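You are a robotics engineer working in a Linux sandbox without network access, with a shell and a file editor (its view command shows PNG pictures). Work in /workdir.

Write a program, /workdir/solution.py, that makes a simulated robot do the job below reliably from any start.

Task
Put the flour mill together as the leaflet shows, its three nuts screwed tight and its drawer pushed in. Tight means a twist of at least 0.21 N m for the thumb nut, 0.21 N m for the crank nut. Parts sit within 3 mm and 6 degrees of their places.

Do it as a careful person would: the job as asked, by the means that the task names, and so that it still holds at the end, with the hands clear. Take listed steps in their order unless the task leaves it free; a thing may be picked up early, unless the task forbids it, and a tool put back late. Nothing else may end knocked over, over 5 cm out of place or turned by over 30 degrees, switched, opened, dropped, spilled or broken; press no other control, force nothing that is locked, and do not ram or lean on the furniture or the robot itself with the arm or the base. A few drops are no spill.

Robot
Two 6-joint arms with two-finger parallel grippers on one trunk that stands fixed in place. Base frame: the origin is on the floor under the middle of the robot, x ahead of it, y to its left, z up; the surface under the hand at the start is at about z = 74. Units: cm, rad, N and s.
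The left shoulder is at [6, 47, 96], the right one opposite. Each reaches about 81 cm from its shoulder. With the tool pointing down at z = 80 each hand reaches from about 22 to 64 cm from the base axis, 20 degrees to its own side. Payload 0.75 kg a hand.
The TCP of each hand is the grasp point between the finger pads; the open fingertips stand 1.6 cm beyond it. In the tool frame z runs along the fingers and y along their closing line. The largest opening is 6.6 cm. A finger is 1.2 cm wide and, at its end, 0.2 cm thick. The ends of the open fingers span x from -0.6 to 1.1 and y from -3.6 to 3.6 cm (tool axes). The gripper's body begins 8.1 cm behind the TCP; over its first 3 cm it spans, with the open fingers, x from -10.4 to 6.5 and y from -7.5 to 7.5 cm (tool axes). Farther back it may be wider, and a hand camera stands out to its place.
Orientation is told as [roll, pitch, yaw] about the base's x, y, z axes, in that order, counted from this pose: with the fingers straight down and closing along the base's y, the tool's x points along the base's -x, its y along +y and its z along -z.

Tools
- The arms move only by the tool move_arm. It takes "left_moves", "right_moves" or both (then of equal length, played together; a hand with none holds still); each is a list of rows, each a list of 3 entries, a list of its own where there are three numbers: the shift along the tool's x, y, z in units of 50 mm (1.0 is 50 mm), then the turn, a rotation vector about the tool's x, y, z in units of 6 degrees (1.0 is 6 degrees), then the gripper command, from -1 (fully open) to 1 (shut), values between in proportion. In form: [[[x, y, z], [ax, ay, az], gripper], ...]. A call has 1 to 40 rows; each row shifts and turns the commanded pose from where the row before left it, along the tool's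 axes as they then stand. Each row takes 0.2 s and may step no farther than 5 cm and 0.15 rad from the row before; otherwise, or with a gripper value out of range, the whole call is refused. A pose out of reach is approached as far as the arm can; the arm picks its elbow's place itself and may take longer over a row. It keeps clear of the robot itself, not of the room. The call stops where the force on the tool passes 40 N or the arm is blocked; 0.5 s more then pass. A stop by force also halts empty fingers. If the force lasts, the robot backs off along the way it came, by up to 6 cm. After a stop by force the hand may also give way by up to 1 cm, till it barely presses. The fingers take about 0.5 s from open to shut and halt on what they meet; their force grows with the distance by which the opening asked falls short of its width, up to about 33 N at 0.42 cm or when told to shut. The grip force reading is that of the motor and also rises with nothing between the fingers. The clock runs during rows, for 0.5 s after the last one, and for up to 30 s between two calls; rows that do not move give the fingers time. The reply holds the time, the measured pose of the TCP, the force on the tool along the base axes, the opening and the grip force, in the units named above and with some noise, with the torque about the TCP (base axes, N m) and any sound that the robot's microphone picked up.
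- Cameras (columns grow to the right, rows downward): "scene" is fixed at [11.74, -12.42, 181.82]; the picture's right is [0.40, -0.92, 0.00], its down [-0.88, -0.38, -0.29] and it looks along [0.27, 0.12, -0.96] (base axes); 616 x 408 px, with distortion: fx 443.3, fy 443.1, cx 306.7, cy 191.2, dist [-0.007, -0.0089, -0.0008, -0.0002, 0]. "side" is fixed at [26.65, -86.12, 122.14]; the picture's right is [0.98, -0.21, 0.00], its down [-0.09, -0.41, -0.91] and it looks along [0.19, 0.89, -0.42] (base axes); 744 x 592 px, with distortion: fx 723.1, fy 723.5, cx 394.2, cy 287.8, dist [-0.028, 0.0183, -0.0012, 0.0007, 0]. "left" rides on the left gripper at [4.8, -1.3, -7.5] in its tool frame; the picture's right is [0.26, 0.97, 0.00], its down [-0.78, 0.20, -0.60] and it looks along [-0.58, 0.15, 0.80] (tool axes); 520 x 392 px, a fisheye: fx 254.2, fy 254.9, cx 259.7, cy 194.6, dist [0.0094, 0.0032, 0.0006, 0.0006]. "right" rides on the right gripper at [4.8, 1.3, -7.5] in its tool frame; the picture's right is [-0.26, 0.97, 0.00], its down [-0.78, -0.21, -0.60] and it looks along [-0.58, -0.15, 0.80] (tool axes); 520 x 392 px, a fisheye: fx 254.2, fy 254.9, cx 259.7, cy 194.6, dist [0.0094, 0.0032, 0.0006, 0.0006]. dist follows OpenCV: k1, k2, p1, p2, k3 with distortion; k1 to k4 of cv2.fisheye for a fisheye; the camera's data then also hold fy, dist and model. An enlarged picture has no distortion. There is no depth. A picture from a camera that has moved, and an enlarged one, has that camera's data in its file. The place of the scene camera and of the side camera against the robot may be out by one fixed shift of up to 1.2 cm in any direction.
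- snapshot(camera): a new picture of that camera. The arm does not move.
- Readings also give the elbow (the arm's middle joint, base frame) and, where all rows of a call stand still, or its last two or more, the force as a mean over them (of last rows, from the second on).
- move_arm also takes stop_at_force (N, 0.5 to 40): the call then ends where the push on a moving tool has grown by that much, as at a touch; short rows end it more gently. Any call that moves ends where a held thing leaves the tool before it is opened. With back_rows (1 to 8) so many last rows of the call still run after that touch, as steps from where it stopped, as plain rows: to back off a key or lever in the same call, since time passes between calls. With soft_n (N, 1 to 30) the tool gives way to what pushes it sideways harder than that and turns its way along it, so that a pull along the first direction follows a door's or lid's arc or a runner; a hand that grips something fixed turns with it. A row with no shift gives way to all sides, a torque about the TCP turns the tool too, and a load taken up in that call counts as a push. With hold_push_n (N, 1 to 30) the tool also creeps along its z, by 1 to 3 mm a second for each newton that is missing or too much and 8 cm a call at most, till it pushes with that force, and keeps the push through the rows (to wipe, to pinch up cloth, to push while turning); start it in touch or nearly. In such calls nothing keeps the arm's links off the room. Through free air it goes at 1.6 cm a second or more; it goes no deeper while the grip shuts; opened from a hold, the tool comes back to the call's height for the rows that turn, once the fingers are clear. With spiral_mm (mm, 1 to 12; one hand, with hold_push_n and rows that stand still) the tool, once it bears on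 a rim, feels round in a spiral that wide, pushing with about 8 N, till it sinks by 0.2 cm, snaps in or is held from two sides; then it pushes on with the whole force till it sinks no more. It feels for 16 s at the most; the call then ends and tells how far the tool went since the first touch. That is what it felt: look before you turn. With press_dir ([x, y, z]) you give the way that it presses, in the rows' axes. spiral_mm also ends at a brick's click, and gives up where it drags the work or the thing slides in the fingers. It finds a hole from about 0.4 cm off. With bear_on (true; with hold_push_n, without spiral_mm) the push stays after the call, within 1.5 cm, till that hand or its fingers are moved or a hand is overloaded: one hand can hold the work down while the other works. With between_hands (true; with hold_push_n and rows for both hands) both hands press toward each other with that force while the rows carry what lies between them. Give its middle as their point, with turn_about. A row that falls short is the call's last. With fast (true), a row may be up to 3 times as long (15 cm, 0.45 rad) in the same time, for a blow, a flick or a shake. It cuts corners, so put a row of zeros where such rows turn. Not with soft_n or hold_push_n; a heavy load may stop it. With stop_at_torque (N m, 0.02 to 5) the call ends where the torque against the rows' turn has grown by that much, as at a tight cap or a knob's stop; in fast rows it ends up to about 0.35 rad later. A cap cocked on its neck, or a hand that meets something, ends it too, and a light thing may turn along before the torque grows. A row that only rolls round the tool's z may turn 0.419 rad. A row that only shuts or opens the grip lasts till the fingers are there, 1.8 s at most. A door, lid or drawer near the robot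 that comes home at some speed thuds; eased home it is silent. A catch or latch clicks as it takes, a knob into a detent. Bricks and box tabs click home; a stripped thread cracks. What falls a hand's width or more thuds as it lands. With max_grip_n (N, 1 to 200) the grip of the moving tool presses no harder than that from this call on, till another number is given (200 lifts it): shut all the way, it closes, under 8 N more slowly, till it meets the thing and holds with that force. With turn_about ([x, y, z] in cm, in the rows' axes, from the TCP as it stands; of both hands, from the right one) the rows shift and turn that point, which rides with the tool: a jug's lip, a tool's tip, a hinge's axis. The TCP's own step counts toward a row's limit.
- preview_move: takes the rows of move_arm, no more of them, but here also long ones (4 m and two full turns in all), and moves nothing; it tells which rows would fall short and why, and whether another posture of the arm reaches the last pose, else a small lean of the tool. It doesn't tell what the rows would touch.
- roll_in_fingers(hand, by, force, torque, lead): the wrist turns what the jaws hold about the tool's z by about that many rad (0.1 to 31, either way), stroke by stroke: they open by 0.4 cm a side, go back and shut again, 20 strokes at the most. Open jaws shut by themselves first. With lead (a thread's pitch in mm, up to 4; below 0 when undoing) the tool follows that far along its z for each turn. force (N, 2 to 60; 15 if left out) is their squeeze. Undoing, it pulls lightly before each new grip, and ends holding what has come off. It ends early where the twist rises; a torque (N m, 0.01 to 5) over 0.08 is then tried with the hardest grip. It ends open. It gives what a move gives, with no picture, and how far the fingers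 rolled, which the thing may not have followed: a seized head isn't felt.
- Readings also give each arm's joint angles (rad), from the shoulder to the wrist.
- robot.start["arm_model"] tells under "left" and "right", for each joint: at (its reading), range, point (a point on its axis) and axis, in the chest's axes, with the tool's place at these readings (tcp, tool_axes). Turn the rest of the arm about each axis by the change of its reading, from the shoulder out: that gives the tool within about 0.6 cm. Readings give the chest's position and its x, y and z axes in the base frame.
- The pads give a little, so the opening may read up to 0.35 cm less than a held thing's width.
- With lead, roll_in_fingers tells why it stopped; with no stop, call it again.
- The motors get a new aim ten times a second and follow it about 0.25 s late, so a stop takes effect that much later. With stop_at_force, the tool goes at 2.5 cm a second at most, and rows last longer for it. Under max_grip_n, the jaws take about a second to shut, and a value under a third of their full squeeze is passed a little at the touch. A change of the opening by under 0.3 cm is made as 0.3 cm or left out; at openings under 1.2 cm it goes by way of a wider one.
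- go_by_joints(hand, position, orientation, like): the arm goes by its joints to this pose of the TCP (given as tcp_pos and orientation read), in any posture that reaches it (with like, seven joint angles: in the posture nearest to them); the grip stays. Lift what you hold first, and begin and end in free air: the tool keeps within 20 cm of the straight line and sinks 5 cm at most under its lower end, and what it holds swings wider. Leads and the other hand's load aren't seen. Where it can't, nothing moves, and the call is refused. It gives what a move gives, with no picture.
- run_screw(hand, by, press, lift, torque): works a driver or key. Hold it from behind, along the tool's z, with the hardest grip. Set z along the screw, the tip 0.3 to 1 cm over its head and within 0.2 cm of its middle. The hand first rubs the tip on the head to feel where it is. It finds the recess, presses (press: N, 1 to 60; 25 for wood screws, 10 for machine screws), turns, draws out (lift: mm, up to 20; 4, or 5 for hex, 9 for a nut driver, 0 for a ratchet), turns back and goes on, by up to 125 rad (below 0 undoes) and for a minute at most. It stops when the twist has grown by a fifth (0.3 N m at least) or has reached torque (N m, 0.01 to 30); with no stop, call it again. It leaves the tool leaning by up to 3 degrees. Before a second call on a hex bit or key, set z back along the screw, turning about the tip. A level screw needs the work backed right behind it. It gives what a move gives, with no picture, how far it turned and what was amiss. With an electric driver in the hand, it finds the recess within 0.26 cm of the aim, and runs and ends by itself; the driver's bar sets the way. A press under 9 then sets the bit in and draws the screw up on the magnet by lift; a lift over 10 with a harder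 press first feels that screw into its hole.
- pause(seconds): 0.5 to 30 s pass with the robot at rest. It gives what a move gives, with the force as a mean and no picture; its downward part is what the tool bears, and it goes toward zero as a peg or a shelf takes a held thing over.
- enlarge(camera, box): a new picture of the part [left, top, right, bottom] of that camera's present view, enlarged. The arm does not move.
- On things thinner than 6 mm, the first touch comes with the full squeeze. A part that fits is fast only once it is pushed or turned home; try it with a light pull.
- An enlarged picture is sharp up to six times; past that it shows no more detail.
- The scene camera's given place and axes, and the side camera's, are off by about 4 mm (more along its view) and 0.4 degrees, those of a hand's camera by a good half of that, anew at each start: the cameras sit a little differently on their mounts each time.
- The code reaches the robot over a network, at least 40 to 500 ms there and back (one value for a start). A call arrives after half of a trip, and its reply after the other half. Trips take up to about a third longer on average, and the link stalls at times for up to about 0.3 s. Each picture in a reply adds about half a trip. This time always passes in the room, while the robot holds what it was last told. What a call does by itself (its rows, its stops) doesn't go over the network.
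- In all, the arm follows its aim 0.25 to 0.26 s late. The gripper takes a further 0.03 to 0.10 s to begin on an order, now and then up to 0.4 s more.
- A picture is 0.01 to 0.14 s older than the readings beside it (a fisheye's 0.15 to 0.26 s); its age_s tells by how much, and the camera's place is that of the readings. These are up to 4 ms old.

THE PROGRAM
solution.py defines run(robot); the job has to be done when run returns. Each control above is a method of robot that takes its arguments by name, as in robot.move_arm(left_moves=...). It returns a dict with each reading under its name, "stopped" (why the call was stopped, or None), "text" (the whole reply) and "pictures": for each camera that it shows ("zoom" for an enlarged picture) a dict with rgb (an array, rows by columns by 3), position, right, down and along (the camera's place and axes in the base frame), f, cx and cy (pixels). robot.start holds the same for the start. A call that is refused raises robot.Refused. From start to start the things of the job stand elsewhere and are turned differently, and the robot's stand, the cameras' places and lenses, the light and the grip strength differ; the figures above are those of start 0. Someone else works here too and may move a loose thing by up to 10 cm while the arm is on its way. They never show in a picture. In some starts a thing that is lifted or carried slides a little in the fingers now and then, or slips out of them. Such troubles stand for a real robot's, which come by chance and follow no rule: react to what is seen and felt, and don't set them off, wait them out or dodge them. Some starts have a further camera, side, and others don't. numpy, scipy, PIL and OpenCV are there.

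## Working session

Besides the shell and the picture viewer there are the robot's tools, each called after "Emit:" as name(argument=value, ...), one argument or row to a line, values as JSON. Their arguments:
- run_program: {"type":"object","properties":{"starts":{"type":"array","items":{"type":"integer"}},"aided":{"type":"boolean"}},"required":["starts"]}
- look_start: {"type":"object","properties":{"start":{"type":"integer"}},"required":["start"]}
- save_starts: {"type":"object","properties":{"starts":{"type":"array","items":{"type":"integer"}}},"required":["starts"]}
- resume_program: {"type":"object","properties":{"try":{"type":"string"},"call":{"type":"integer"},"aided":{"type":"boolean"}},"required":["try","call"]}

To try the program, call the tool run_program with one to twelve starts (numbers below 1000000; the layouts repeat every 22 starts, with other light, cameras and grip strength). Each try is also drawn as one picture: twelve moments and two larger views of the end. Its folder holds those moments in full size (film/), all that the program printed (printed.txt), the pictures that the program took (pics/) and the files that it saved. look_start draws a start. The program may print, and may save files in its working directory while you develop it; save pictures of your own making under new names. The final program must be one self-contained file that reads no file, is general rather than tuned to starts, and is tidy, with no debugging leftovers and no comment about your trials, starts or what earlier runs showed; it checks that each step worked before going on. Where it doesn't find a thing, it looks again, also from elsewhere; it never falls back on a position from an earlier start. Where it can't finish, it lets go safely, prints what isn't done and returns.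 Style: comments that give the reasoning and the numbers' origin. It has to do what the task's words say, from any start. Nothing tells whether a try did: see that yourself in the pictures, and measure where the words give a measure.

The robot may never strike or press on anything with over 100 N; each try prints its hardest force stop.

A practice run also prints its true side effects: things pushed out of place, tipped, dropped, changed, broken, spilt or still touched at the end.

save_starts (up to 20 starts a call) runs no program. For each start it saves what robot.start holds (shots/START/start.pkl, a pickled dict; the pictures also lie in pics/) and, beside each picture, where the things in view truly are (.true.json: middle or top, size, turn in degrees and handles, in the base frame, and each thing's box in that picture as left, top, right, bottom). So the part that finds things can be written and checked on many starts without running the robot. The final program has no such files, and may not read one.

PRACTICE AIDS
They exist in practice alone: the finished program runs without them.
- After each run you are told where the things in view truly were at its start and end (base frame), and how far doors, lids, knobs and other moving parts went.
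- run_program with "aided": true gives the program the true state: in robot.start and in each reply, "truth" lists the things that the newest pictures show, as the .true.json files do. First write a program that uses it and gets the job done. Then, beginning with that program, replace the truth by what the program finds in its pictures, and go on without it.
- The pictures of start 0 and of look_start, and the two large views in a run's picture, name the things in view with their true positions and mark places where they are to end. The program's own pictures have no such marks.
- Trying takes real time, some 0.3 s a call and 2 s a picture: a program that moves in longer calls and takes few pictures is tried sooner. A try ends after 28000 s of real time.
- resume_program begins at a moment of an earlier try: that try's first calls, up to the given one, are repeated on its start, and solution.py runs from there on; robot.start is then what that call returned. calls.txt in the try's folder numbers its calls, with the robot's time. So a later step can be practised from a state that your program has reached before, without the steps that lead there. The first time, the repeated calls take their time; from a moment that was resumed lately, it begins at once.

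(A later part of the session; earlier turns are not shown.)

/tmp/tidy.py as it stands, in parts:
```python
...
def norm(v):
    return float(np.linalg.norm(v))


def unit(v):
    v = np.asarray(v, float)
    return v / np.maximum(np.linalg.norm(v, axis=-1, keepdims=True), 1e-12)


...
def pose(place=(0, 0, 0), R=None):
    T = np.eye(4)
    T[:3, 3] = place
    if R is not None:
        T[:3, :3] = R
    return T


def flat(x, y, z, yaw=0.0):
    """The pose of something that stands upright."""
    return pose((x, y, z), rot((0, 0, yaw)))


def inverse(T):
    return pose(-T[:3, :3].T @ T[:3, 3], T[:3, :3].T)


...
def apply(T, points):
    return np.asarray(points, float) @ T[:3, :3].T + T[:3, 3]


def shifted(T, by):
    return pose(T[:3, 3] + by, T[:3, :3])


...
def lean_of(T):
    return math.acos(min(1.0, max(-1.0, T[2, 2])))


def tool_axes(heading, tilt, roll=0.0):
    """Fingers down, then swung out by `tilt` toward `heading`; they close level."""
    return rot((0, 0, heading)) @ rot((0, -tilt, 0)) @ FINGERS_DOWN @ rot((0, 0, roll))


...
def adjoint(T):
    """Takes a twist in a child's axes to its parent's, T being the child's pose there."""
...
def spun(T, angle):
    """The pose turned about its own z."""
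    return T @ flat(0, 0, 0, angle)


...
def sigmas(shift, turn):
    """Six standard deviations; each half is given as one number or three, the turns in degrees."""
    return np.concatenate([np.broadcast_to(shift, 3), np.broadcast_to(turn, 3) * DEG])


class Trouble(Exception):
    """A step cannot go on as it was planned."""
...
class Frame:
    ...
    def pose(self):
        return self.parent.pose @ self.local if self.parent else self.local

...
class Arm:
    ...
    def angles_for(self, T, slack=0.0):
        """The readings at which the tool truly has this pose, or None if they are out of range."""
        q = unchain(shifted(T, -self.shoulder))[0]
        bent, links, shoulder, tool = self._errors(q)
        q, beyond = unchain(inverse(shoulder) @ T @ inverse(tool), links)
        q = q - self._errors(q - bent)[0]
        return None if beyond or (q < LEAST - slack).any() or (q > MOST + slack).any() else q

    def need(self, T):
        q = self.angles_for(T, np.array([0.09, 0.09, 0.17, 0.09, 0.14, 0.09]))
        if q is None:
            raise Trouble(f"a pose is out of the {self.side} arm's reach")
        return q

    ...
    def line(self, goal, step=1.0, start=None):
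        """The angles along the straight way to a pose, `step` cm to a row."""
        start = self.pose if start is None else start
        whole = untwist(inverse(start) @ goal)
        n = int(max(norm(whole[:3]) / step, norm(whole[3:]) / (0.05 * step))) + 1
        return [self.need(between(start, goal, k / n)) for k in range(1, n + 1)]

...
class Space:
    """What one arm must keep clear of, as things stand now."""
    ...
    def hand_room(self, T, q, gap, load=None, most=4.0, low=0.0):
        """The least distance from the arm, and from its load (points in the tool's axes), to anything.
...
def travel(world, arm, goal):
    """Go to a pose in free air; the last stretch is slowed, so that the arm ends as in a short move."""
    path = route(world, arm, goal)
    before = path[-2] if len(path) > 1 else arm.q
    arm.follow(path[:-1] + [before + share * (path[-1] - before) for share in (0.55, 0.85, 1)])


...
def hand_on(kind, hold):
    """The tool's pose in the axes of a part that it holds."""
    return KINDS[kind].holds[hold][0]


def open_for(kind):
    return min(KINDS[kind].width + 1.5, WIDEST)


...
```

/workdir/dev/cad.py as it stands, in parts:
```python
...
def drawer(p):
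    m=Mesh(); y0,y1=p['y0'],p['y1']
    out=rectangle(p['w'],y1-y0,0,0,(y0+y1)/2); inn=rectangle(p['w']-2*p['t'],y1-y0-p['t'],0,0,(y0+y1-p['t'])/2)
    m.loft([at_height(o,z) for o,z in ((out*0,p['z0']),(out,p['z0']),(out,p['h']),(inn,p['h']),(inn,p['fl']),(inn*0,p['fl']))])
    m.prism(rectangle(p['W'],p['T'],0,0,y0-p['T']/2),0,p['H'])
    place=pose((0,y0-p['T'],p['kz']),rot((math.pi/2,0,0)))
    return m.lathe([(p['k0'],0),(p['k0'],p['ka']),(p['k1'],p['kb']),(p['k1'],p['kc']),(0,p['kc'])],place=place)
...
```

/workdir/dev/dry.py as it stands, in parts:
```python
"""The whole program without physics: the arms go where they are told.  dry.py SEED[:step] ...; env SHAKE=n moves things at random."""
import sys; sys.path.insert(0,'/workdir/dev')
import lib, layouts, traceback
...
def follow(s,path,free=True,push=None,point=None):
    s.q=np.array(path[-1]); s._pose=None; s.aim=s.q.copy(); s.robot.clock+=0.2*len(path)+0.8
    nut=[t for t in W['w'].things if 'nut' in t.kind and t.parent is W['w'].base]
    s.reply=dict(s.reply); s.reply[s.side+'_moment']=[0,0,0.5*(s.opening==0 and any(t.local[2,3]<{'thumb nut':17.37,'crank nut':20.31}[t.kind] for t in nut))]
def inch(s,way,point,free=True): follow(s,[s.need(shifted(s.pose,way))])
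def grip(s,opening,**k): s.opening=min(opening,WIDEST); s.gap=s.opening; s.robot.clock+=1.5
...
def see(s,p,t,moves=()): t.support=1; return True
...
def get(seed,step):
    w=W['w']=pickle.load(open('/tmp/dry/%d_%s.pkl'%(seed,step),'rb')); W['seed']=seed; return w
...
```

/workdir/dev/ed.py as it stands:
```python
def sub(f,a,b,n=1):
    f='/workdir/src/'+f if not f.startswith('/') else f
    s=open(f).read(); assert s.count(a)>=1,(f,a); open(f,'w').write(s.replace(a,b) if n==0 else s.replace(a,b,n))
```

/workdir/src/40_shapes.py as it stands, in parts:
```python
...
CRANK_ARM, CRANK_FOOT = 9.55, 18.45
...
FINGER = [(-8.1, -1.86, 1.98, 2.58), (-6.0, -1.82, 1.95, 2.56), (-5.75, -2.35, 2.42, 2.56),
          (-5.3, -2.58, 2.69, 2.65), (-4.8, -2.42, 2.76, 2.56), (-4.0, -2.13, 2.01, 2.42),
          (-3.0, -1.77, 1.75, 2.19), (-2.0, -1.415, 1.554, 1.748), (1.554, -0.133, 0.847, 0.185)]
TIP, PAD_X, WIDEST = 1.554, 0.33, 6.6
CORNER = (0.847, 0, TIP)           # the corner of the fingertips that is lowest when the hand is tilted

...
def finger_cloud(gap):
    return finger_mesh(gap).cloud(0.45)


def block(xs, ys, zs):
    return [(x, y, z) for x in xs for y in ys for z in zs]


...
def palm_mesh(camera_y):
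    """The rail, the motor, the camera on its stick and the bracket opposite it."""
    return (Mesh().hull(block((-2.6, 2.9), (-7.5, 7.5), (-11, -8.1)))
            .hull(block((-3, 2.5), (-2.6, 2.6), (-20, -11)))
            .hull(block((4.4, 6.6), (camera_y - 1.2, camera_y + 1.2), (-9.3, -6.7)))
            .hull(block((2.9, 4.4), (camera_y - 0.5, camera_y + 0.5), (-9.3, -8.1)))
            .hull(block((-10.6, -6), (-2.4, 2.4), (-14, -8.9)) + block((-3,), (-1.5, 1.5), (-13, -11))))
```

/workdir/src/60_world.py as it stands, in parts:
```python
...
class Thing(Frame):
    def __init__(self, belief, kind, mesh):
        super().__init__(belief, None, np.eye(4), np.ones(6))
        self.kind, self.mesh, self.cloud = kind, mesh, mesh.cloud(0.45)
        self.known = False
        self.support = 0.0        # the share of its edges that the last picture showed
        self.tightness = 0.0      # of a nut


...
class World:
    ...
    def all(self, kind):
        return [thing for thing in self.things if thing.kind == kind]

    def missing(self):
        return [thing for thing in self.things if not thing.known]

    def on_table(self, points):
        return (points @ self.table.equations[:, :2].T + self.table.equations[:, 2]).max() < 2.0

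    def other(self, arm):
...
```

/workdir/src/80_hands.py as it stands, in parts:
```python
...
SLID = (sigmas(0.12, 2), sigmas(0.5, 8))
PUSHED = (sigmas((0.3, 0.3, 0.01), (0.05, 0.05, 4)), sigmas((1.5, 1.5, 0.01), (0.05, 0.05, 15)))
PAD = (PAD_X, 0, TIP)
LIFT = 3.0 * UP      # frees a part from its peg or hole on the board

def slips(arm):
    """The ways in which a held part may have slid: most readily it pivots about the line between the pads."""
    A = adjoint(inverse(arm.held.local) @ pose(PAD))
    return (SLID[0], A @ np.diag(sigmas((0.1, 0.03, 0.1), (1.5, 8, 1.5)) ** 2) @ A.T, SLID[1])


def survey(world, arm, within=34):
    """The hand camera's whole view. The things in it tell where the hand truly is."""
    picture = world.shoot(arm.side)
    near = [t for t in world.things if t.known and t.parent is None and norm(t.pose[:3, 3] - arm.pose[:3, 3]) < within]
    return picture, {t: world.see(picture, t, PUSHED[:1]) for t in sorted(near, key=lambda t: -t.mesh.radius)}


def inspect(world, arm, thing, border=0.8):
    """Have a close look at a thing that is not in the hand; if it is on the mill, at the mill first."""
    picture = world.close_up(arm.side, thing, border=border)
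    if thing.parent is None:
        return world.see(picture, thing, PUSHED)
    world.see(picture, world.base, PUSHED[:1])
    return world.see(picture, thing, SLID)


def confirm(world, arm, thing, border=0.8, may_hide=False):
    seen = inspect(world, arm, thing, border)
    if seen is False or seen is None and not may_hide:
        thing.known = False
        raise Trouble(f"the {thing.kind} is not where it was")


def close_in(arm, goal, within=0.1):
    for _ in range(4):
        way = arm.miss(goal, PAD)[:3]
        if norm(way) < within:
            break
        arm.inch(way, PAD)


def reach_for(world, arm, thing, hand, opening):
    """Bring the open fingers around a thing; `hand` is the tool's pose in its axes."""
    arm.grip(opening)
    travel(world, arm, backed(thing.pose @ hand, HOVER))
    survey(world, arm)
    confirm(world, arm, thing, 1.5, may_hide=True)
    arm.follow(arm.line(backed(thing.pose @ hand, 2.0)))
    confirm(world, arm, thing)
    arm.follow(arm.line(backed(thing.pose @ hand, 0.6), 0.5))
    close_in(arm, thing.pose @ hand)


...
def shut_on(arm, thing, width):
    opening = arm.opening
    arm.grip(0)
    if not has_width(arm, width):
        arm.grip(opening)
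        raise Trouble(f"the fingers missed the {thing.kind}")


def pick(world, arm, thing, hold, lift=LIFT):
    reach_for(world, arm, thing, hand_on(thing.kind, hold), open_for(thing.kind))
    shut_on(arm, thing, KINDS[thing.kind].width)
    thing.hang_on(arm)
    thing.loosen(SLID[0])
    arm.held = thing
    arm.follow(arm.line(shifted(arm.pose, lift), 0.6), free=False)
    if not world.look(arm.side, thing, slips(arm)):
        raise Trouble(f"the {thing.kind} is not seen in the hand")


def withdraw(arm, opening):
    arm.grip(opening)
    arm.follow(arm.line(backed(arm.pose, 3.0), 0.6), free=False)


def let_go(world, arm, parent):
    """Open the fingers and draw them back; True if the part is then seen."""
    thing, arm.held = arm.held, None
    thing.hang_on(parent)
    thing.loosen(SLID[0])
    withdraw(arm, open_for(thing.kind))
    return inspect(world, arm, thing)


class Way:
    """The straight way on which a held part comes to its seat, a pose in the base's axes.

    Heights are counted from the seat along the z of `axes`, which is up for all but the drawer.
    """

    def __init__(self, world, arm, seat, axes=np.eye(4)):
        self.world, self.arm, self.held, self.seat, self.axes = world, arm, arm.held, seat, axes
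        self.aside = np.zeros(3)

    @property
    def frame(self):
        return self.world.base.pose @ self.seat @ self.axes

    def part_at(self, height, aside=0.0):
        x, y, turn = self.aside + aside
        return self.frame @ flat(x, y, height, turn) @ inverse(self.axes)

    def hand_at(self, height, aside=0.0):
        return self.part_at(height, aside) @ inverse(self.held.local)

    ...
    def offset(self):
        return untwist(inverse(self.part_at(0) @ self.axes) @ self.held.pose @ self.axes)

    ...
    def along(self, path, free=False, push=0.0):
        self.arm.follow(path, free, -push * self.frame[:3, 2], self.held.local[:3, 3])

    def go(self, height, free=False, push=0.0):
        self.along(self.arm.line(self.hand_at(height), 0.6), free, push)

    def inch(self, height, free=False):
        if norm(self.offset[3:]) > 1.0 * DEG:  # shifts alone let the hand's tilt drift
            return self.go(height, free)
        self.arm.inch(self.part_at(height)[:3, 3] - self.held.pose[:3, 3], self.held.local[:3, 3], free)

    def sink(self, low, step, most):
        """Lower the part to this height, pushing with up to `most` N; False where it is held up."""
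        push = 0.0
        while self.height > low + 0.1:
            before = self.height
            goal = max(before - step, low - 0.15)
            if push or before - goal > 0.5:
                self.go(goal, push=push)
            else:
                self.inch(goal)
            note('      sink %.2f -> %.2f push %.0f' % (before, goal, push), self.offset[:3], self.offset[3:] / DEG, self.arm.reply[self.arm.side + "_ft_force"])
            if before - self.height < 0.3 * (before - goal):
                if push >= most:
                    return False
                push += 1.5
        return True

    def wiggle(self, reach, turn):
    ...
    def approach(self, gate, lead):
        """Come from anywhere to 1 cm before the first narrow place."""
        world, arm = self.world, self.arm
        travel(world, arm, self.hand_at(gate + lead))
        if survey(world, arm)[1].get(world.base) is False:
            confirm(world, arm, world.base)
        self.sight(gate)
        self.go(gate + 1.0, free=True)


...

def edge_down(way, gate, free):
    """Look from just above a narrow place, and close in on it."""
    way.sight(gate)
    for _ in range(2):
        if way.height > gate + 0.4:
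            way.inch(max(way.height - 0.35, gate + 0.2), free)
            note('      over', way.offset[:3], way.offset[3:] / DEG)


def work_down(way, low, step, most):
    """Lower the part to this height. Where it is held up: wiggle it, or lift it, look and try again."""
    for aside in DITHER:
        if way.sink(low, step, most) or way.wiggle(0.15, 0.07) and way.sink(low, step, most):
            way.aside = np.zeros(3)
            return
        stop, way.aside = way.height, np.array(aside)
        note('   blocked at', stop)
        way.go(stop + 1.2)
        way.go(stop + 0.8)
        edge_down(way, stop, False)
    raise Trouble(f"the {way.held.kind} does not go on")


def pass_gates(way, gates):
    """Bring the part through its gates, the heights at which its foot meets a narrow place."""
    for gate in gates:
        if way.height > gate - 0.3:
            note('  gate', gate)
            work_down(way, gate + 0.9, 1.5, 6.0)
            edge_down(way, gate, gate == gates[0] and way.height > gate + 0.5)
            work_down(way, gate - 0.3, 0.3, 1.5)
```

```bash
cd /workdir; rm -rf src_b050; cp -r src src_b050
cat > src/75_parts.py <<'EOF'
# ---------------------------------------------------------------------------
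# The parts, and how they are held
# ---------------------------------------------------------------------------

class Hold:
    """The tool's pose in a part's axes, the part's width between the pads, and a toll for a poorer hold."""

    def __init__(self, hand, width, toll):
        self.hand, self.width, self.toll = hand, width, toll
        self.opening = min(width + 1.5, WIDEST)
        self.tips = apply(hand, block(FINGER[-1][1:3], (-self.opening / 2, self.opening / 2), (TIP,)))


def pinches(spot, width, tilts, headings=range(0, 360, 15)):
    """Holds across a part, the fingers' lowest corner level with `spot`.

    A tilted hand reaches farther, and its camera sees the part's foot; the best tilt comes first.
    The more it is tilted, the farther ahead the corner goes, or a round part would be squeezed out.
    """
    found = []
    for heading, tilt in itertools.product(headings, tilts):
        R = tool_axes(heading * DEG, tilt * DEG)
        corner = apply(flat(*spot, heading * DEG), (tilt / 70 - 0.49, 0, 0))
        found.append(Hold(pose(corner - R @ CORNER, R), width, 0.15 * tilts.index(tilt)))
    return found


def wall_pinches(swings):
    """The hopper is too wide for the hand: one finger goes inside its funnel, along the wall's slope."""
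    found = []
    for roll, swing in itertools.product((90, -90), swings):
        R = tool_axes(0, 35.5 * DEG, roll * DEG) @ rot((0, swing * DEG, 0))
        found.append(Hold(pose((-3.28, 0, 3.4) - R @ PAD, R), 0.5, abs(swing) / 50))
    return found


def grabs(spot, width, headings=(0,)):
    """Makeshift holds from all round, the fingertips `depth` beyond a spot; for a part that lies awkwardly."""
    found = []
    for heading, tilt, roll, depth in itertools.product(headings, range(0, 181, 10), (0, 180), (0.6, 0.25)):
        R = tool_axes(heading * DEG, tilt * DEG, roll * DEG)
        found.append(Hold(pose(spot - R @ (PAD_X, 0, TIP - depth), R), width, 2.2 - 2 * depth))
    return found


Kind = collections.namedtuple("Kind", "mesh fold holds makeshifts", defaults=((), ()))
ROUND = 24       # fold: in how many turns about its axis a part looks the same
KINDS = {
    "base": Kind(base_mesh, 1),
    "board": Kind(board_mesh, 2),
    "leaflet": Kind(leaflet_mesh, 1),
    "bushing": Kind(bushing_mesh, ROUND, pinches((0, 0, 1.17), 2.6, (35, 42, 25, 15), (0,)), grabs((0, 0, 1.4), 2.6)),
    "spindle": Kind(spindle_mesh, 4, pinches((0, 0, 7.8), 1.0, (42, 35, 50, 25)),
                    grabs((0, 0, 6.8), 1.0, range(0, 90, 10))),
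    "burr": Kind(burr_mesh, 4, pinches((0, 0, 2.3), 2.4, (35, 42, 48)), grabs((0, 0, 2.75), 2.4, range(0, 90, 15))),
    "housing": Kind(housing_mesh, 2, pinches((0, 0, 2.6), 5.8, (42, 35, 48, 25, 12)),
                    grabs((0, 0, 2.8), 5.8, range(0, 180, 15))),
    "hopper": Kind(hopper_mesh, ROUND, wall_pinches((0, 20, -20)), wall_pinches((35, -35)) + grabs((0, 0, 1.3), 5.36)),
    "spacer": Kind(spacer_mesh, ROUND, pinches((0, 0, 6.1), 1.6, (42, 35, 50, 25), (0,)), grabs((0, 0, 4.9), 1.6)),
    "bridge": Kind(bridge_mesh, 2, pinches((0, 0, 0.1), 3.0, (35, 25, 42, 15, 47), (0,))),
    # Held by its knob, the crank would pivot unless the fingers close about along its arm.
    "crank": Kind(crank_mesh, 1, pinches((2.3, 0, 1.0), 1.3, (30, 36, 22, 42, 12, 0), (0, 180)),
                  grabs((CRANK_ARM, 0, 4.6), 2.6, (60, 90, 120, 240, 270, 300))),
    "thumb nut": Kind(thumb_nut_mesh, ROUND, pinches((0.05, 0, 0.42), 2.7, (35, 42, 25, 15), (0,)),
                      grabs((0, 0, 0.95), 2.7)),
    "crank nut": Kind(crank_nut_mesh, 8, pinches((0.05, 0.02, 1.3), 2.9, (35, 42, 25, 15), (22.5,)),
                      grabs((0, 0, 1.85), 2.9, (0, 22.5))),
    "drawer": Kind(drawer_mesh, 1, pinches((0, -0.6, 2.9), 5.8, (35, 30, 25, 42, 12, 0), (90, 270)),
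                   grabs((0, 0.5, 2.4), 5.8, (90, 270))
                   + [hold for x in (-1.5, 1.5) for hold in grabs((x, -3.425, 3.8), 0.77, (0, 180))]),
}
HOVER = 6.0      # from this far back along the fingers the hand's camera has a part in the middle of its view


def is_toppled(T):
    return lean_of(T) > 12 * DEG


def turns(fold):
    return [k * 2 * math.pi / fold for k in range(fold)]


@functools.lru_cache(None)
def toppled_poses(kind):
    """How a part can lie other than on its foot: on those faces of its hull that are under its centre."""
    mesh, fold = KINDS[kind].mesh(), KINDS[kind].fold
    faces, centre = ConvexHull(mesh.triangles.reshape(-1, 3)).equations, mesh.cloud(0.2).mean(0)
    found = []
    for face in sorted(faces, key=lambda face: -face @ (*centre, 1)):
        down = face[:3]
        under = centre - (face @ (*centre, 1)) * down
        lean = math.acos(np.clip(-down[2], -1, 1))
        # A part that is round or nearly so lies alike on all sides; spacer and bridge have two feet.
        alike = [rot((0, 0, turn)) @ down for turn in turns(fold if fold < 4 else 72)]
        if ((faces @ (*under, 1)).max() < 0.01 and lean > 20 * DEG and (lean < 160 * DEG or kind not in ("spacer", "bridge"))
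                and not any(np.max(alike @ -T[2, :3]) > math.cos(12 * DEG) for T in found)):
            R = rot(lean * unit(np.cross(down, -UP) + (1e-9, 0, 0)))
            found.append(pose(-R @ mesh.middle * (1, 1, 0) - face[3] * UP, R))
    return found


def attitudes(thing, step, upright=True, toppled=False):
    """The poses of a thing that rests with its middle over the origin, about `step` rad apart."""
    fold = 2 if thing.kind == "base" else KINDS[thing.kind].fold      # from above the base's ends look alike
    rests = [pose(-thing.mesh.middle * (1, 1, 0))] * upright + (toppled_poses(thing.kind) if toppled else [])
    return [flat(0, 0, 0, yaw) @ T for T in rests
            for yaw in np.arange(0, 2 * math.pi / (fold if abs(T[2, 2]) > 0.99 else 1) - 0.01, step)[:1 if
                                 fold == ROUND and abs(T[2, 2]) > 0.99 else None]]


def backed(T, by):
    return T @ pose((0, 0, -by))


def posture(arm, poses):
    """The angles for these poses and their comfort, 0 at best; None if one is out of reach."""
    if max(norm(backed(T, LINKS[2])[:3, 3] - arm.shoulder) for T in poses) > LINKS[:2].sum() + 2:
        return None
    path = []
    for T in poses:
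        path.append(arm.angles_for(T))
        if path[-1] is None:
            return None
    q = np.array(path)
    elbow = q[:, 2].min()     # at 0.4 rad it has 1.2 cm of reach to spare
    return -(3 * max(0.0, 0.7 - elbow) + 10 * max(0.0, 0.4 - elbow) + 3 * max(0.0, 0.7 - q[:, 4].min())
             + 0.2 * np.abs(q[:, 3]).max() ** 2 + 0.05 * np.abs(q[:, 5]).max() ** 2), path


def ease(space, poses, gap, found=None):
    """How well the hand fares in these poses: 0 at best, None where it cannot be."""
    found = found or posture(space.arm, poses)
    if not found:
        return None
    room = 2.0
    for T, q in zip(poses, found[1]):
        room = min(room, space.hand_room(T, q, gap, most=2.0, low=1.0))
        if room < 0.45:
            return None
    return found[0] - (2.0 - room) ** 2 / 2


def clear_of(mesh, holds):
    """Those of the holds at which the open hand is clear of the rest of the part."""
    own = cKDTree(mesh.cloud(0.3))
    palm = np.concatenate([palm_mesh(side).cloud(0.8) for side in (1.3, -1.3)])
    return [hold for hold in holds
            if all(own.query(apply(hold.hand, cloud), distance_upper_bound=1)[0].min() > room
                   for cloud, room in ((finger_cloud(hold.opening), 0.25), (palm, 0.6)))]


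@functools.lru_cache(None)
def holds_of(kind, makeshift=False):
    if makeshift:
        return holds_of(kind) + clear_of(KINDS[kind].mesh(), KINDS[kind].makeshifts)
    return clear_of(KINDS[kind].mesh(), KINDS[kind].holds)


def options(space, thing, T, holds, clear, fold=None):
    """For each hold, the best ease of it where the part has the pose T, and the part's turn for that.

    The hand has to come from above, along its fingers, and to carry the part along the shift `clear`.
    """
    turned = [(turn, spun(T, turn)) for turn in turns(fold or KINDS[thing.kind].fold)]
    floor = apply(T, thing.cloud)[:, 2].min() + 0.12 if is_toppled(T) else -np.inf
    found = {}
    for hold in holds:
        ways = []
        for turn, part in turned:
            hand = part @ hold.hand
            if hand[2, 2] < -0.45 and apply(part, hold.tips)[:, 2].min() > floor:
                poses = [shifted(hand, clear), hand, backed(hand, HOVER), backed(hand, HOVER / 2), shifted(hand, clear / 2)]
                angles = posture(space.arm, poses)
                if angles:
                    ways.append((angles, poses, turn))
        for angles, poses, turn in sorted(ways, key=lambda way: -way[0][0]):
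            if hold in found and found[hold][0] >= angles[0] - hold.toll:     # the rest cannot be better
                break
            worth = ease(space, poses, hold.opening, angles)
            if worth is not None:
                found[hold] = max(found.get(hold, (-np.inf,)), (worth - hold.toll, turn))
    return found
EOF
python3 - <<'EOF'
import sys; sys.path.insert(0,'/workdir/dev')
from ed import sub
sub('75_parts.py','''    return [flat(0, 0, 0, yaw) @ T for T in rests
            for yaw in np.arange(0, 2 * math.pi / (fold if abs(T[2, 2]) > 0.99 else 1) - 0.01, step)[:1 if
                                 fold == ROUND and abs(T[2, 2]) > 0.99 else None]]
''','''    found = []
    for T in rests:
        period = 2 * math.pi if abs(T[2, 2]) < 0.99 else 0.1 * step if fold == ROUND else 2 * math.pi / fold - 0.01
        found += [flat(0, 0, 0, yaw) @ T for yaw in np.arange(0, period, step)]
    return found
''')
sub('40_shapes.py','''CORNER = (0.847, 0, TIP) ''','''PAD = (PAD_X, 0, TIP)
CORNER = (0.847, 0, TIP) ''')
sub('80_hands.py','''PAD = (PAD_X, 0, TIP)
''','''TUMBLED = sigmas(0.6, 12)      # a part that has fallen may lean on something
''')
sub('80_hands.py','''    """The ways in which a held part may have slid: most readily it pivots about the line between the pads."""
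    A = adjoint(inverse(arm.held.local) @ pose(PAD))
    return (SLID[0], A @ np.diag(sigmas((0.1, 0.03, 0.1), (1.5, 8, 1.5)) ** 2) @ A.T, SLID[1])
''','''    """The ways in which a held part may have slid: most readily it sinks, or pivots about the line between the pads."""
    A = adjoint(inverse(arm.held.local) @ pose(PAD))
    pivoted = A @ np.diag(sigmas((0.1, 0.03, 0.1), (1.5, 8, 1.5)) ** 2) @ A.T
    return SLID[0], sigmas((0.1, 0.1, 1.2), 2), pivoted, SLID[1]
''')
sub('80_hands.py','''        return world.see(picture, thing, PUSHED)
''','''        return world.see(picture, thing, PUSHED + (TUMBLED,) * thing.fell)
''')
sub('80_hands.py','''        thing.known = False
        raise Trouble(f"the {thing.kind} is not where it was")
''','''        thing.known = False
        thing.not_at.append(thing.pose)
        raise Trouble(f"the {thing.kind} is not where it was")
''')
sub('80_hands.py','''def reach_for(world, arm, thing, hand, opening):
    """Bring the open fingers around a thing; `hand` is the tool's pose in its axes."""
    arm.grip(opening)
    travel(world, arm, backed(thing.pose @ hand, HOVER))
    survey(world, arm)
    confirm(world, arm, thing, 1.5, may_hide=True)
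    arm.follow(arm.line(backed(thing.pose @ hand, 2.0)))
    confirm(world, arm, thing)
    arm.follow(arm.line(backed(thing.pose @ hand, 0.6), 0.5))
    close_in(arm, thing.pose @ hand)
''','''def reach_for(world, arm, thing, hold):
    """Bring the open fingers around a thing."""
    arm.grip(hold.opening)
    travel(world, arm, backed(thing.pose @ hold.hand, HOVER))
    survey(world, arm)
    confirm(world, arm, thing, 1.5, may_hide=True)
    goal = thing.pose @ hold.hand
    if Space(world, arm, (thing,)).hand_room(goal, arm.need(goal), hold.opening, low=1.0) < 0.15:
        raise Trouble(f"the {thing.kind} is nearer to its neighbours than it was")
    arm.follow(arm.line(backed(goal, 2.0)))
    confirm(world, arm, thing)
    arm.follow(arm.line(backed(thing.pose @ hold.hand, 0.6), 0.5))
    close_in(arm, thing.pose @ hold.hand)
''')
sub('80_hands.py','''    reach_for(world, arm, thing, hand_on(thing.kind, hold), open_for(thing.kind))
    shut_on(arm, thing, KINDS[thing.kind].width)
''','''    reach_for(world, arm, thing, hold)
    shut_on(arm, thing, hold.width)
''')
sub('80_hands.py','''    arm.held = thing
    arm.follow''','''    arm.held, thing.not_at = thing, []
    arm.follow''')
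sub('80_hands.py','''    withdraw(arm, open_for(thing.kind))
''','''    withdraw(arm, arm.gap + 1.6)
''')
sub('80_hands.py','''    Heights are counted from the seat along the z of `axes`, which is up for all but the drawer.
    """

    def __init__(self, world, arm, seat, axes=np.eye(4)):
        self.world, self.arm, self.held, self.seat, self.axes = world, arm, arm.held, seat, axes
''','''    Heights are counted from the seat along the z of `axes`, which is up for all but the drawer.
    Above the height `clear` the part is in free air.
    """

    def __init__(self, world, arm, seat, axes, clear):
        self.world, self.arm, self.held, self.seat, self.axes, self.clear = world, arm, arm.held, seat, axes, clear
''')
sub('80_hands.py','''    def go(self, height, free=False, push=0.0):
        self.along(self.arm.line(self.hand_at(height), 0.6), free, push)

    def inch(self, height, free=False):
        if norm(self.offset[3:]) > 1.0 * DEG:  # shifts alone let the hand's tilt drift
            return self.go(height, free)
        self.arm.inch(self.part_at(height)[:3, 3] - self.held.pose[:3, 3], self.held.local[:3, 3], free)
''','''    def go(self, height, push=0.0):
        self.along(self.arm.line(self.hand_at(height), 0.6), height > self.clear and not push, push)

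    def inch(self, height):
        if norm(self.offset[3:]) > 1.0 * DEG:  # shifts alone let the hand's tilt drift
            return self.go(height)
        self.arm.inch(self.part_at(height)[:3, 3] - self.held.pose[:3, 3], self.held.local[:3, 3], height > self.clear)
''')
sub('80_hands.py','''            if before - self.height < 0.3 * (before - goal):
                if push >= most:
                    return False
                push += 1.5
        return True
''','''            if norm(self.offset[:2]) > 1.0:
                raise Trouble(f"the {self.held.kind} is forced off its way")
            share = (before - self.height) / (before - goal)
            if share < 0.3 and push >= most:
                return False
            push = push + 1.5 if share < 0.3 else max(0.0, push - 3.0) if share > 0.9 else push
        return True
''')
sub('80_hands.py','self.go(gate + 1.0, free=True)','self.go(gate + 1.0)')
sub('80_hands.py','def edge_down(way, gate, free):','def edge_down(way, gate):')
sub('80_hands.py','gate + 0.2), free)','gate + 0.2))')
sub('80_hands.py','edge_down(way, stop, False)','edge_down(way, stop)')
sub('80_hands.py','edge_down(way, gate, gate == gates[0] and way.height > gate + 0.5)','edge_down(way, gate)')
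sub('60_world.py','''        self.known = False
        self.support''','''        self.known = False
        self.fell = False         # so it may lie on any side
        self.not_at = []          # poses at which a close look has not found it
        self.support''')
sub('60_world.py','''    def on_table(self, points):
        return (points @ self.table.equations[:, :2].T + self.table.equations[:, 2]).max() < 2.0
''','''    def on_table(self, points, margin=2.0):
        return (points @ self.table.equations[:, :2].T + self.table.equations[:, 2]).max() < margin
''')
sub('60_world.py','''    def missing(self):''','''    def loose(self):
        return [thing for thing in self.things if thing.parent is None and KINDS[thing.kind].holds]

    def missing(self):''')
EOF
cat dev/dry.py; cat dev/testfind.py | head -50; cat dev/emu.py | head -60
```

```text
"""The whole program without physics: the arms go where they are told.  dry.py SEED[:step] ...; env SHAKE=n moves things at random."""
import sys; sys.path.insert(0,'/workdir/dev')
import lib, layouts, traceback
from lib import *
class Fake:
    def __init__(s,start): s.start=start; s.clock=0
    def __getstate__(s): return dict(clock=s.clock)
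W={}
def follow(s,path,free=True,push=None,point=None):
    s.q=np.array(path[-1]); s._pose=None; s.aim=s.q.copy(); s.robot.clock+=0.2*len(path)+0.8
    nut=[t for t in W['w'].things if 'nut' in t.kind and t.parent is W['w'].base]
    s.reply=dict(s.reply); s.reply[s.side+'_moment']=[0,0,0.5*(s.opening==0 and any(t.local[2,3]<{'thumb nut':17.37,'crank nut':20.31}[t.kind] for t in nut))]
def inch(s,way,point,free=True): follow(s,[s.need(shifted(s.pose,way))])
def grip(s,opening,**k): s.opening=min(opening,WIDEST); s.gap=s.opening; s.robot.clock+=1.5
Arm.follow,Arm.inch,Arm.grip=follow,inch,grip
Arm.rest=Arm.relax=Arm.settle=lambda s:None
World.shoot=lambda s,*a,**k:1
def see(s,p,t,moves=()): t.support=1; return True
World.see=see; World.set_camera=lambda s,a:None
def shut(arm,thing,width): arm.opening=0; arm.gap=width
lib.shut_on=shut; lib.has_width=lambda a,w:True; lib.PITCH=0.6
def find(w):
    W['w']=w; seed=W['seed']
    if not w.things:
        tr=list(layouts.truth_of(seed)); get=lambda n:[t for t in tr if t['name']==n]
        if not get('mill parts board'):
            br,sp=true_pose(get('bridge bar')[0]),true_pose(get('spindle')[0])
            B=min((spun(br,a)@pose((3,7.5,0)) for a in (0,math.pi)),key=lambda B:norm(apply(B,(7,7,0))[:2]-sp[:2,3]))
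            tr.append(dict(name='mill parts board',centre=B[:3,3],foot_top_z=[74,76],yaw=yaw_of(B)/DEG,tilt=0))
        if seed==10: tr.append(dict(name='flour mill leaflet',centre=[65.8,-25.8,0],foot_top_z=[74,0],yaw=-90,tilt=0))
        truth_find(w,tr)
        if os.environ.get('SHAKE'): shake(w,seed+1000*int(os.environ['SHAKE']))
        points=np.concatenate([apply(t.pose,t.cloud) for t in w.things if t.kind!='leaflet'])
        lib.fence_off(w,points[:,:2],w.base.pose[0,3]-(17 if seed==10 else 21),min(points[:,1].min()-1,[-59,-56,-65,-51,-51,-69,-65,-50,-54,-65,-71,-71,-56,-61,-62,-60,-70,-60,-56,-52,-59,-61][seed%22]))
    for t in w.things: t.known=True
def shake(w,seed):
    rng=np.random.default_rng(seed)
    for a in w.arms: a.hidden[:]=rng.normal(size=len(HIDDEN))*HIDDEN; a._pose=None
    for t in w.things:
        if t.kind in ('housing','hopper','crank','drawer','thumb nut'):
            for _ in range(50):
                T=shifted(t.pose@pose(t.mesh.middle*(1,1,0))@flat(0,0,0,rng.uniform(0,6.28))@pose(-t.mesh.middle*(1,1,0)),np.r_[rng.uniform(-7,7,2),0]); p=apply(T,t.cloud)[:,:2]
                o=cKDTree(np.concatenate([apply(u.pose,u.cloud)[:,:2] for u in w.things if u is not t]))
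                if p[:,0].min()>25.5 and o.query(p)[0].min()>1.5: t.reset(None,T,PUSHED[0]); break
lib.find_all=find; lib.TRIES=1; lib.get_bearings=lambda w:None
t0=[time.process_time()]
def note(*a):
    if a[0].strip().split()[0] in ('take','aside','base','swing','crank','#####'):
        if a[0]=='#####':
            os.makedirs('/tmp/dry',exist_ok=True)
            for arm in a[2].arms: arm.reply={k:v for k,v in arm.reply.items() if k!='pictures'}
            for c in a[2].cameras.values(): c.lens=None
            pickle.dump(a[2],open('/tmp/dry/%d_%s.pkl'%(W['seed'],a[1].replace(' ','_')),'wb')); a=(a[1],)
        print('  ',*[x.round(0) if isinstance(x,np.ndarray) else x for x in a],'(%.0fs)'%(time.process_time()-t0[0]),flush=True); t0[0]=time.process_time()
lib.note=note
_W=World.__init__; ALL=list(STEPS); _prepare=lib.prepare; _place=lib.place_base
def get(seed,step):
    w=W['w']=pickle.load(open('/tmp/dry/%d_%s.pkl'%(seed,step),'rb')); W['seed']=seed; return w
def dry(seed,step=None):
    W['seed']=seed; r=Fake(pickle.load(open(f'/workdir/shots/{seed}/start.pkl','rb')))
    def init(s,r): _W(s,r); W['w']=s
    World.__init__=init; lib.World=World; lib.STEPS=ALL; lib.prepare=_prepare; lib.place_base=_place
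    if step:
        w=get(seed,step); r=w.robot; lib.World=lambda r:w; lib.prepare=lib.place_base=lambda w:None
        lib.STEPS=ALL[[s.name.replace(' ','_') for s in ALL].index(step):]
    if os.environ.get('BASE'): lib.STEPS=[]; lib.turn_crank=lambda *a:None
    print('=== layout',seed)
    try: lib.run(r)
    except Exception: traceback.print_exc(file=sys.stdout)
    print('clock %.0f'%r.clock)
def why(arm,space,poses,gap):
    out=[]
    for T in poses:
        q=arm.angles_for(T)
        if q is None:
            q,b=unchain(shifted(T,-arm.shoulder)); return 'far%.1f'%b if b else 'j'+''.join(str(k) for k in np.flatnonzero((q<LEAST)|(q>MOST)))
    for k,T in enumerate(poses):
        q=arm.angles_for(T); r=space.hand_room(T,q,gap,most=2.0,low=1.0)
        if r<0.45:
            h=np.concatenate([apply(T,arm.palm_cloud),apply(T,finger_cloud(round(gap,1)))]); d,i=space.tree.query(h)
            if off_shelf(h)<=r+1e-6: return 'shelf'
            if off_shelf(link_spine(arm,q))-LINK_RADIUS<=r+1e-6: return 'shelfL'
            p=space.tree.data[i[d.argmin()]]; return 'room%d(%d,%d,%d)'%(k,*p)
    return '%.1f'%ease(space,poses,gap)
def explain(w,thing,T=None,clear=LIFT,fold=None,every=1):
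    T=thing.pose if T is None else T
    for arm in w.arms:
        space=Space(w,arm,without=(thing,w.other(arm))); c=collections.Counter()
        for hold,turn in itertools.product(holds(thing.kind),turns(fold or KINDS[thing.kind].fold)):
            hand=spun(T,turn)@hand_on(thing.kind,hold)
            r=why(arm,space,[hand,backed(hand,HOVER/2),backed(hand,HOVER),shifted(hand,clear/2),shifted(hand,clear)],open_for(thing.kind))
            if not r.startswith('far') or float(r[3:])<2: c[hold,round(turn/DEG),r]+=1
        print(arm.side,thing.kind,T[:3,3],round(yaw_of(T)/DEG),*['%s/%d:%s'%(k[0],k[1],k[2]) for k in list(c)[::every]])
if __name__=='__main__':
    for s in sys.argv[1:]: dry(int(s.split(':')[0]),(s.split(':')+[None])[1])
import sys; sys.path.insert(0,'/workdir/dev')
from emu import *
lib.park=lambda *a:None
def no(*a): raise Trouble('travel')
lib.travel=no
for s in map(int,sys.argv[1:]):
    r=Emu(s,side=False); w=World(r); t0=time.process_time(); print('=====',s)
    try: find_all(w)
    except Trouble as e: print('TROUBLE',e)
    off=[]
    for th in w.things:
        c=[t for t in r.truth if NAMES.get(t['name'])==th.kind]
        if not th.known: print('  MISSING',th.kind); continue
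        if not c: print('  ',th.kind,th.pose[:3,3],yaw_of(th.pose)/DEG); continue
        t=min(c,key=lambda t:norm(true_pose(t)[:3,3]-th.pose[:3,3])); T=true_pose(t); f=2 if th.kind=='base' else KINDS[th.kind].fold
        off.append((th.kind,th.pose[:3,3]-T[:3,3],0 if f==ROUND else wrap(yaw_of(th.pose)-yaw_of(T),2*math.pi/f)/DEG))
    m=np.median([o[1] for o in off],0); print('  common',m,'time %.0f'%(time.process_time()-t0),'pictures',r.n)
    for k,d,a in off:
        if norm(d-m)>0.45 or abs(a)>3: print('  OFF',k,d-m,round(a))
"""A robot that stands still, made from saved tiles."""
import sys; sys.path.insert(0,'/workdir/dev')
import lib
from lib import *
def unpack(d):
    d=dict(d); d['rgb']=cv2.imdecode(d.pop('jpg'),1); return d
class Emu:
    def __init__(s,seed,side=True):
        d=s.d=pickle.load(open(f'/workdir/data/{seed}.pkl','rb')); s.truth=list(d['truth'].values()); s.n=0; s.clock=0
        s.shots={k:unpack(v) for k,v in d['shots'].items() if side or k!='side'}; s.tiles={k:[unpack(t) for t in v] for k,v in d['tiles'].items()}
        s.start=dict(d['start'],**d['reply']); s.start['pictures']=s.shots
    def snapshot(s,camera): s.n+=1; return dict(pictures={camera:s.shots[camera]})
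    def pause(s,seconds): return s.start
    def enlarge(s,camera,box):
        s.n+=1; raw=s.shots[camera]; L=Picture(raw); x0,y0,x1,y1=box
        k=min(L.width/(x1-x0),L.height/(y1-y0)); f=L.f*k; r=L.ray(np.array([(x0+x1)/2,(y0+y1)/2])); c=np.array([L.width,L.height])/2-f*r[:2]/r[2]
        u,v=np.meshgrid(np.arange(L.width),np.arange(L.height)); X,Y=(u-c[0])/f,(v-c[1])/f
        px=L.project(np.stack([X,Y,np.ones_like(X)],-1)).astype(np.float32); out=cv2.remap(raw['rgb'],px,None,cv2.INTER_CUBIC)
        for t in s.tiles.get(camera,[]):
            px=np.stack([X*t['f']+t['cx'],Y*t['f']+t['cy']],-1).astype(np.float32); h,w=t['rgb'].shape[:2]
            ok=(px>2).all(-1)&(px<(w-3,h-3)).all(-1)
            if ok.any(): out[ok]=cv2.remap(cv2.GaussianBlur(t['rgb'],(0,0),0.45*t['f']/f) if t['f']>1.3*f else t['rgb'],px,None,cv2.INTER_CUBIC)[ok]
        return dict(pictures=dict(zoom={**{k:raw[k] for k in('position','right','down','along')},'rgb':out,'f':f,'cx':c[0],'cy':c[1]}))
```

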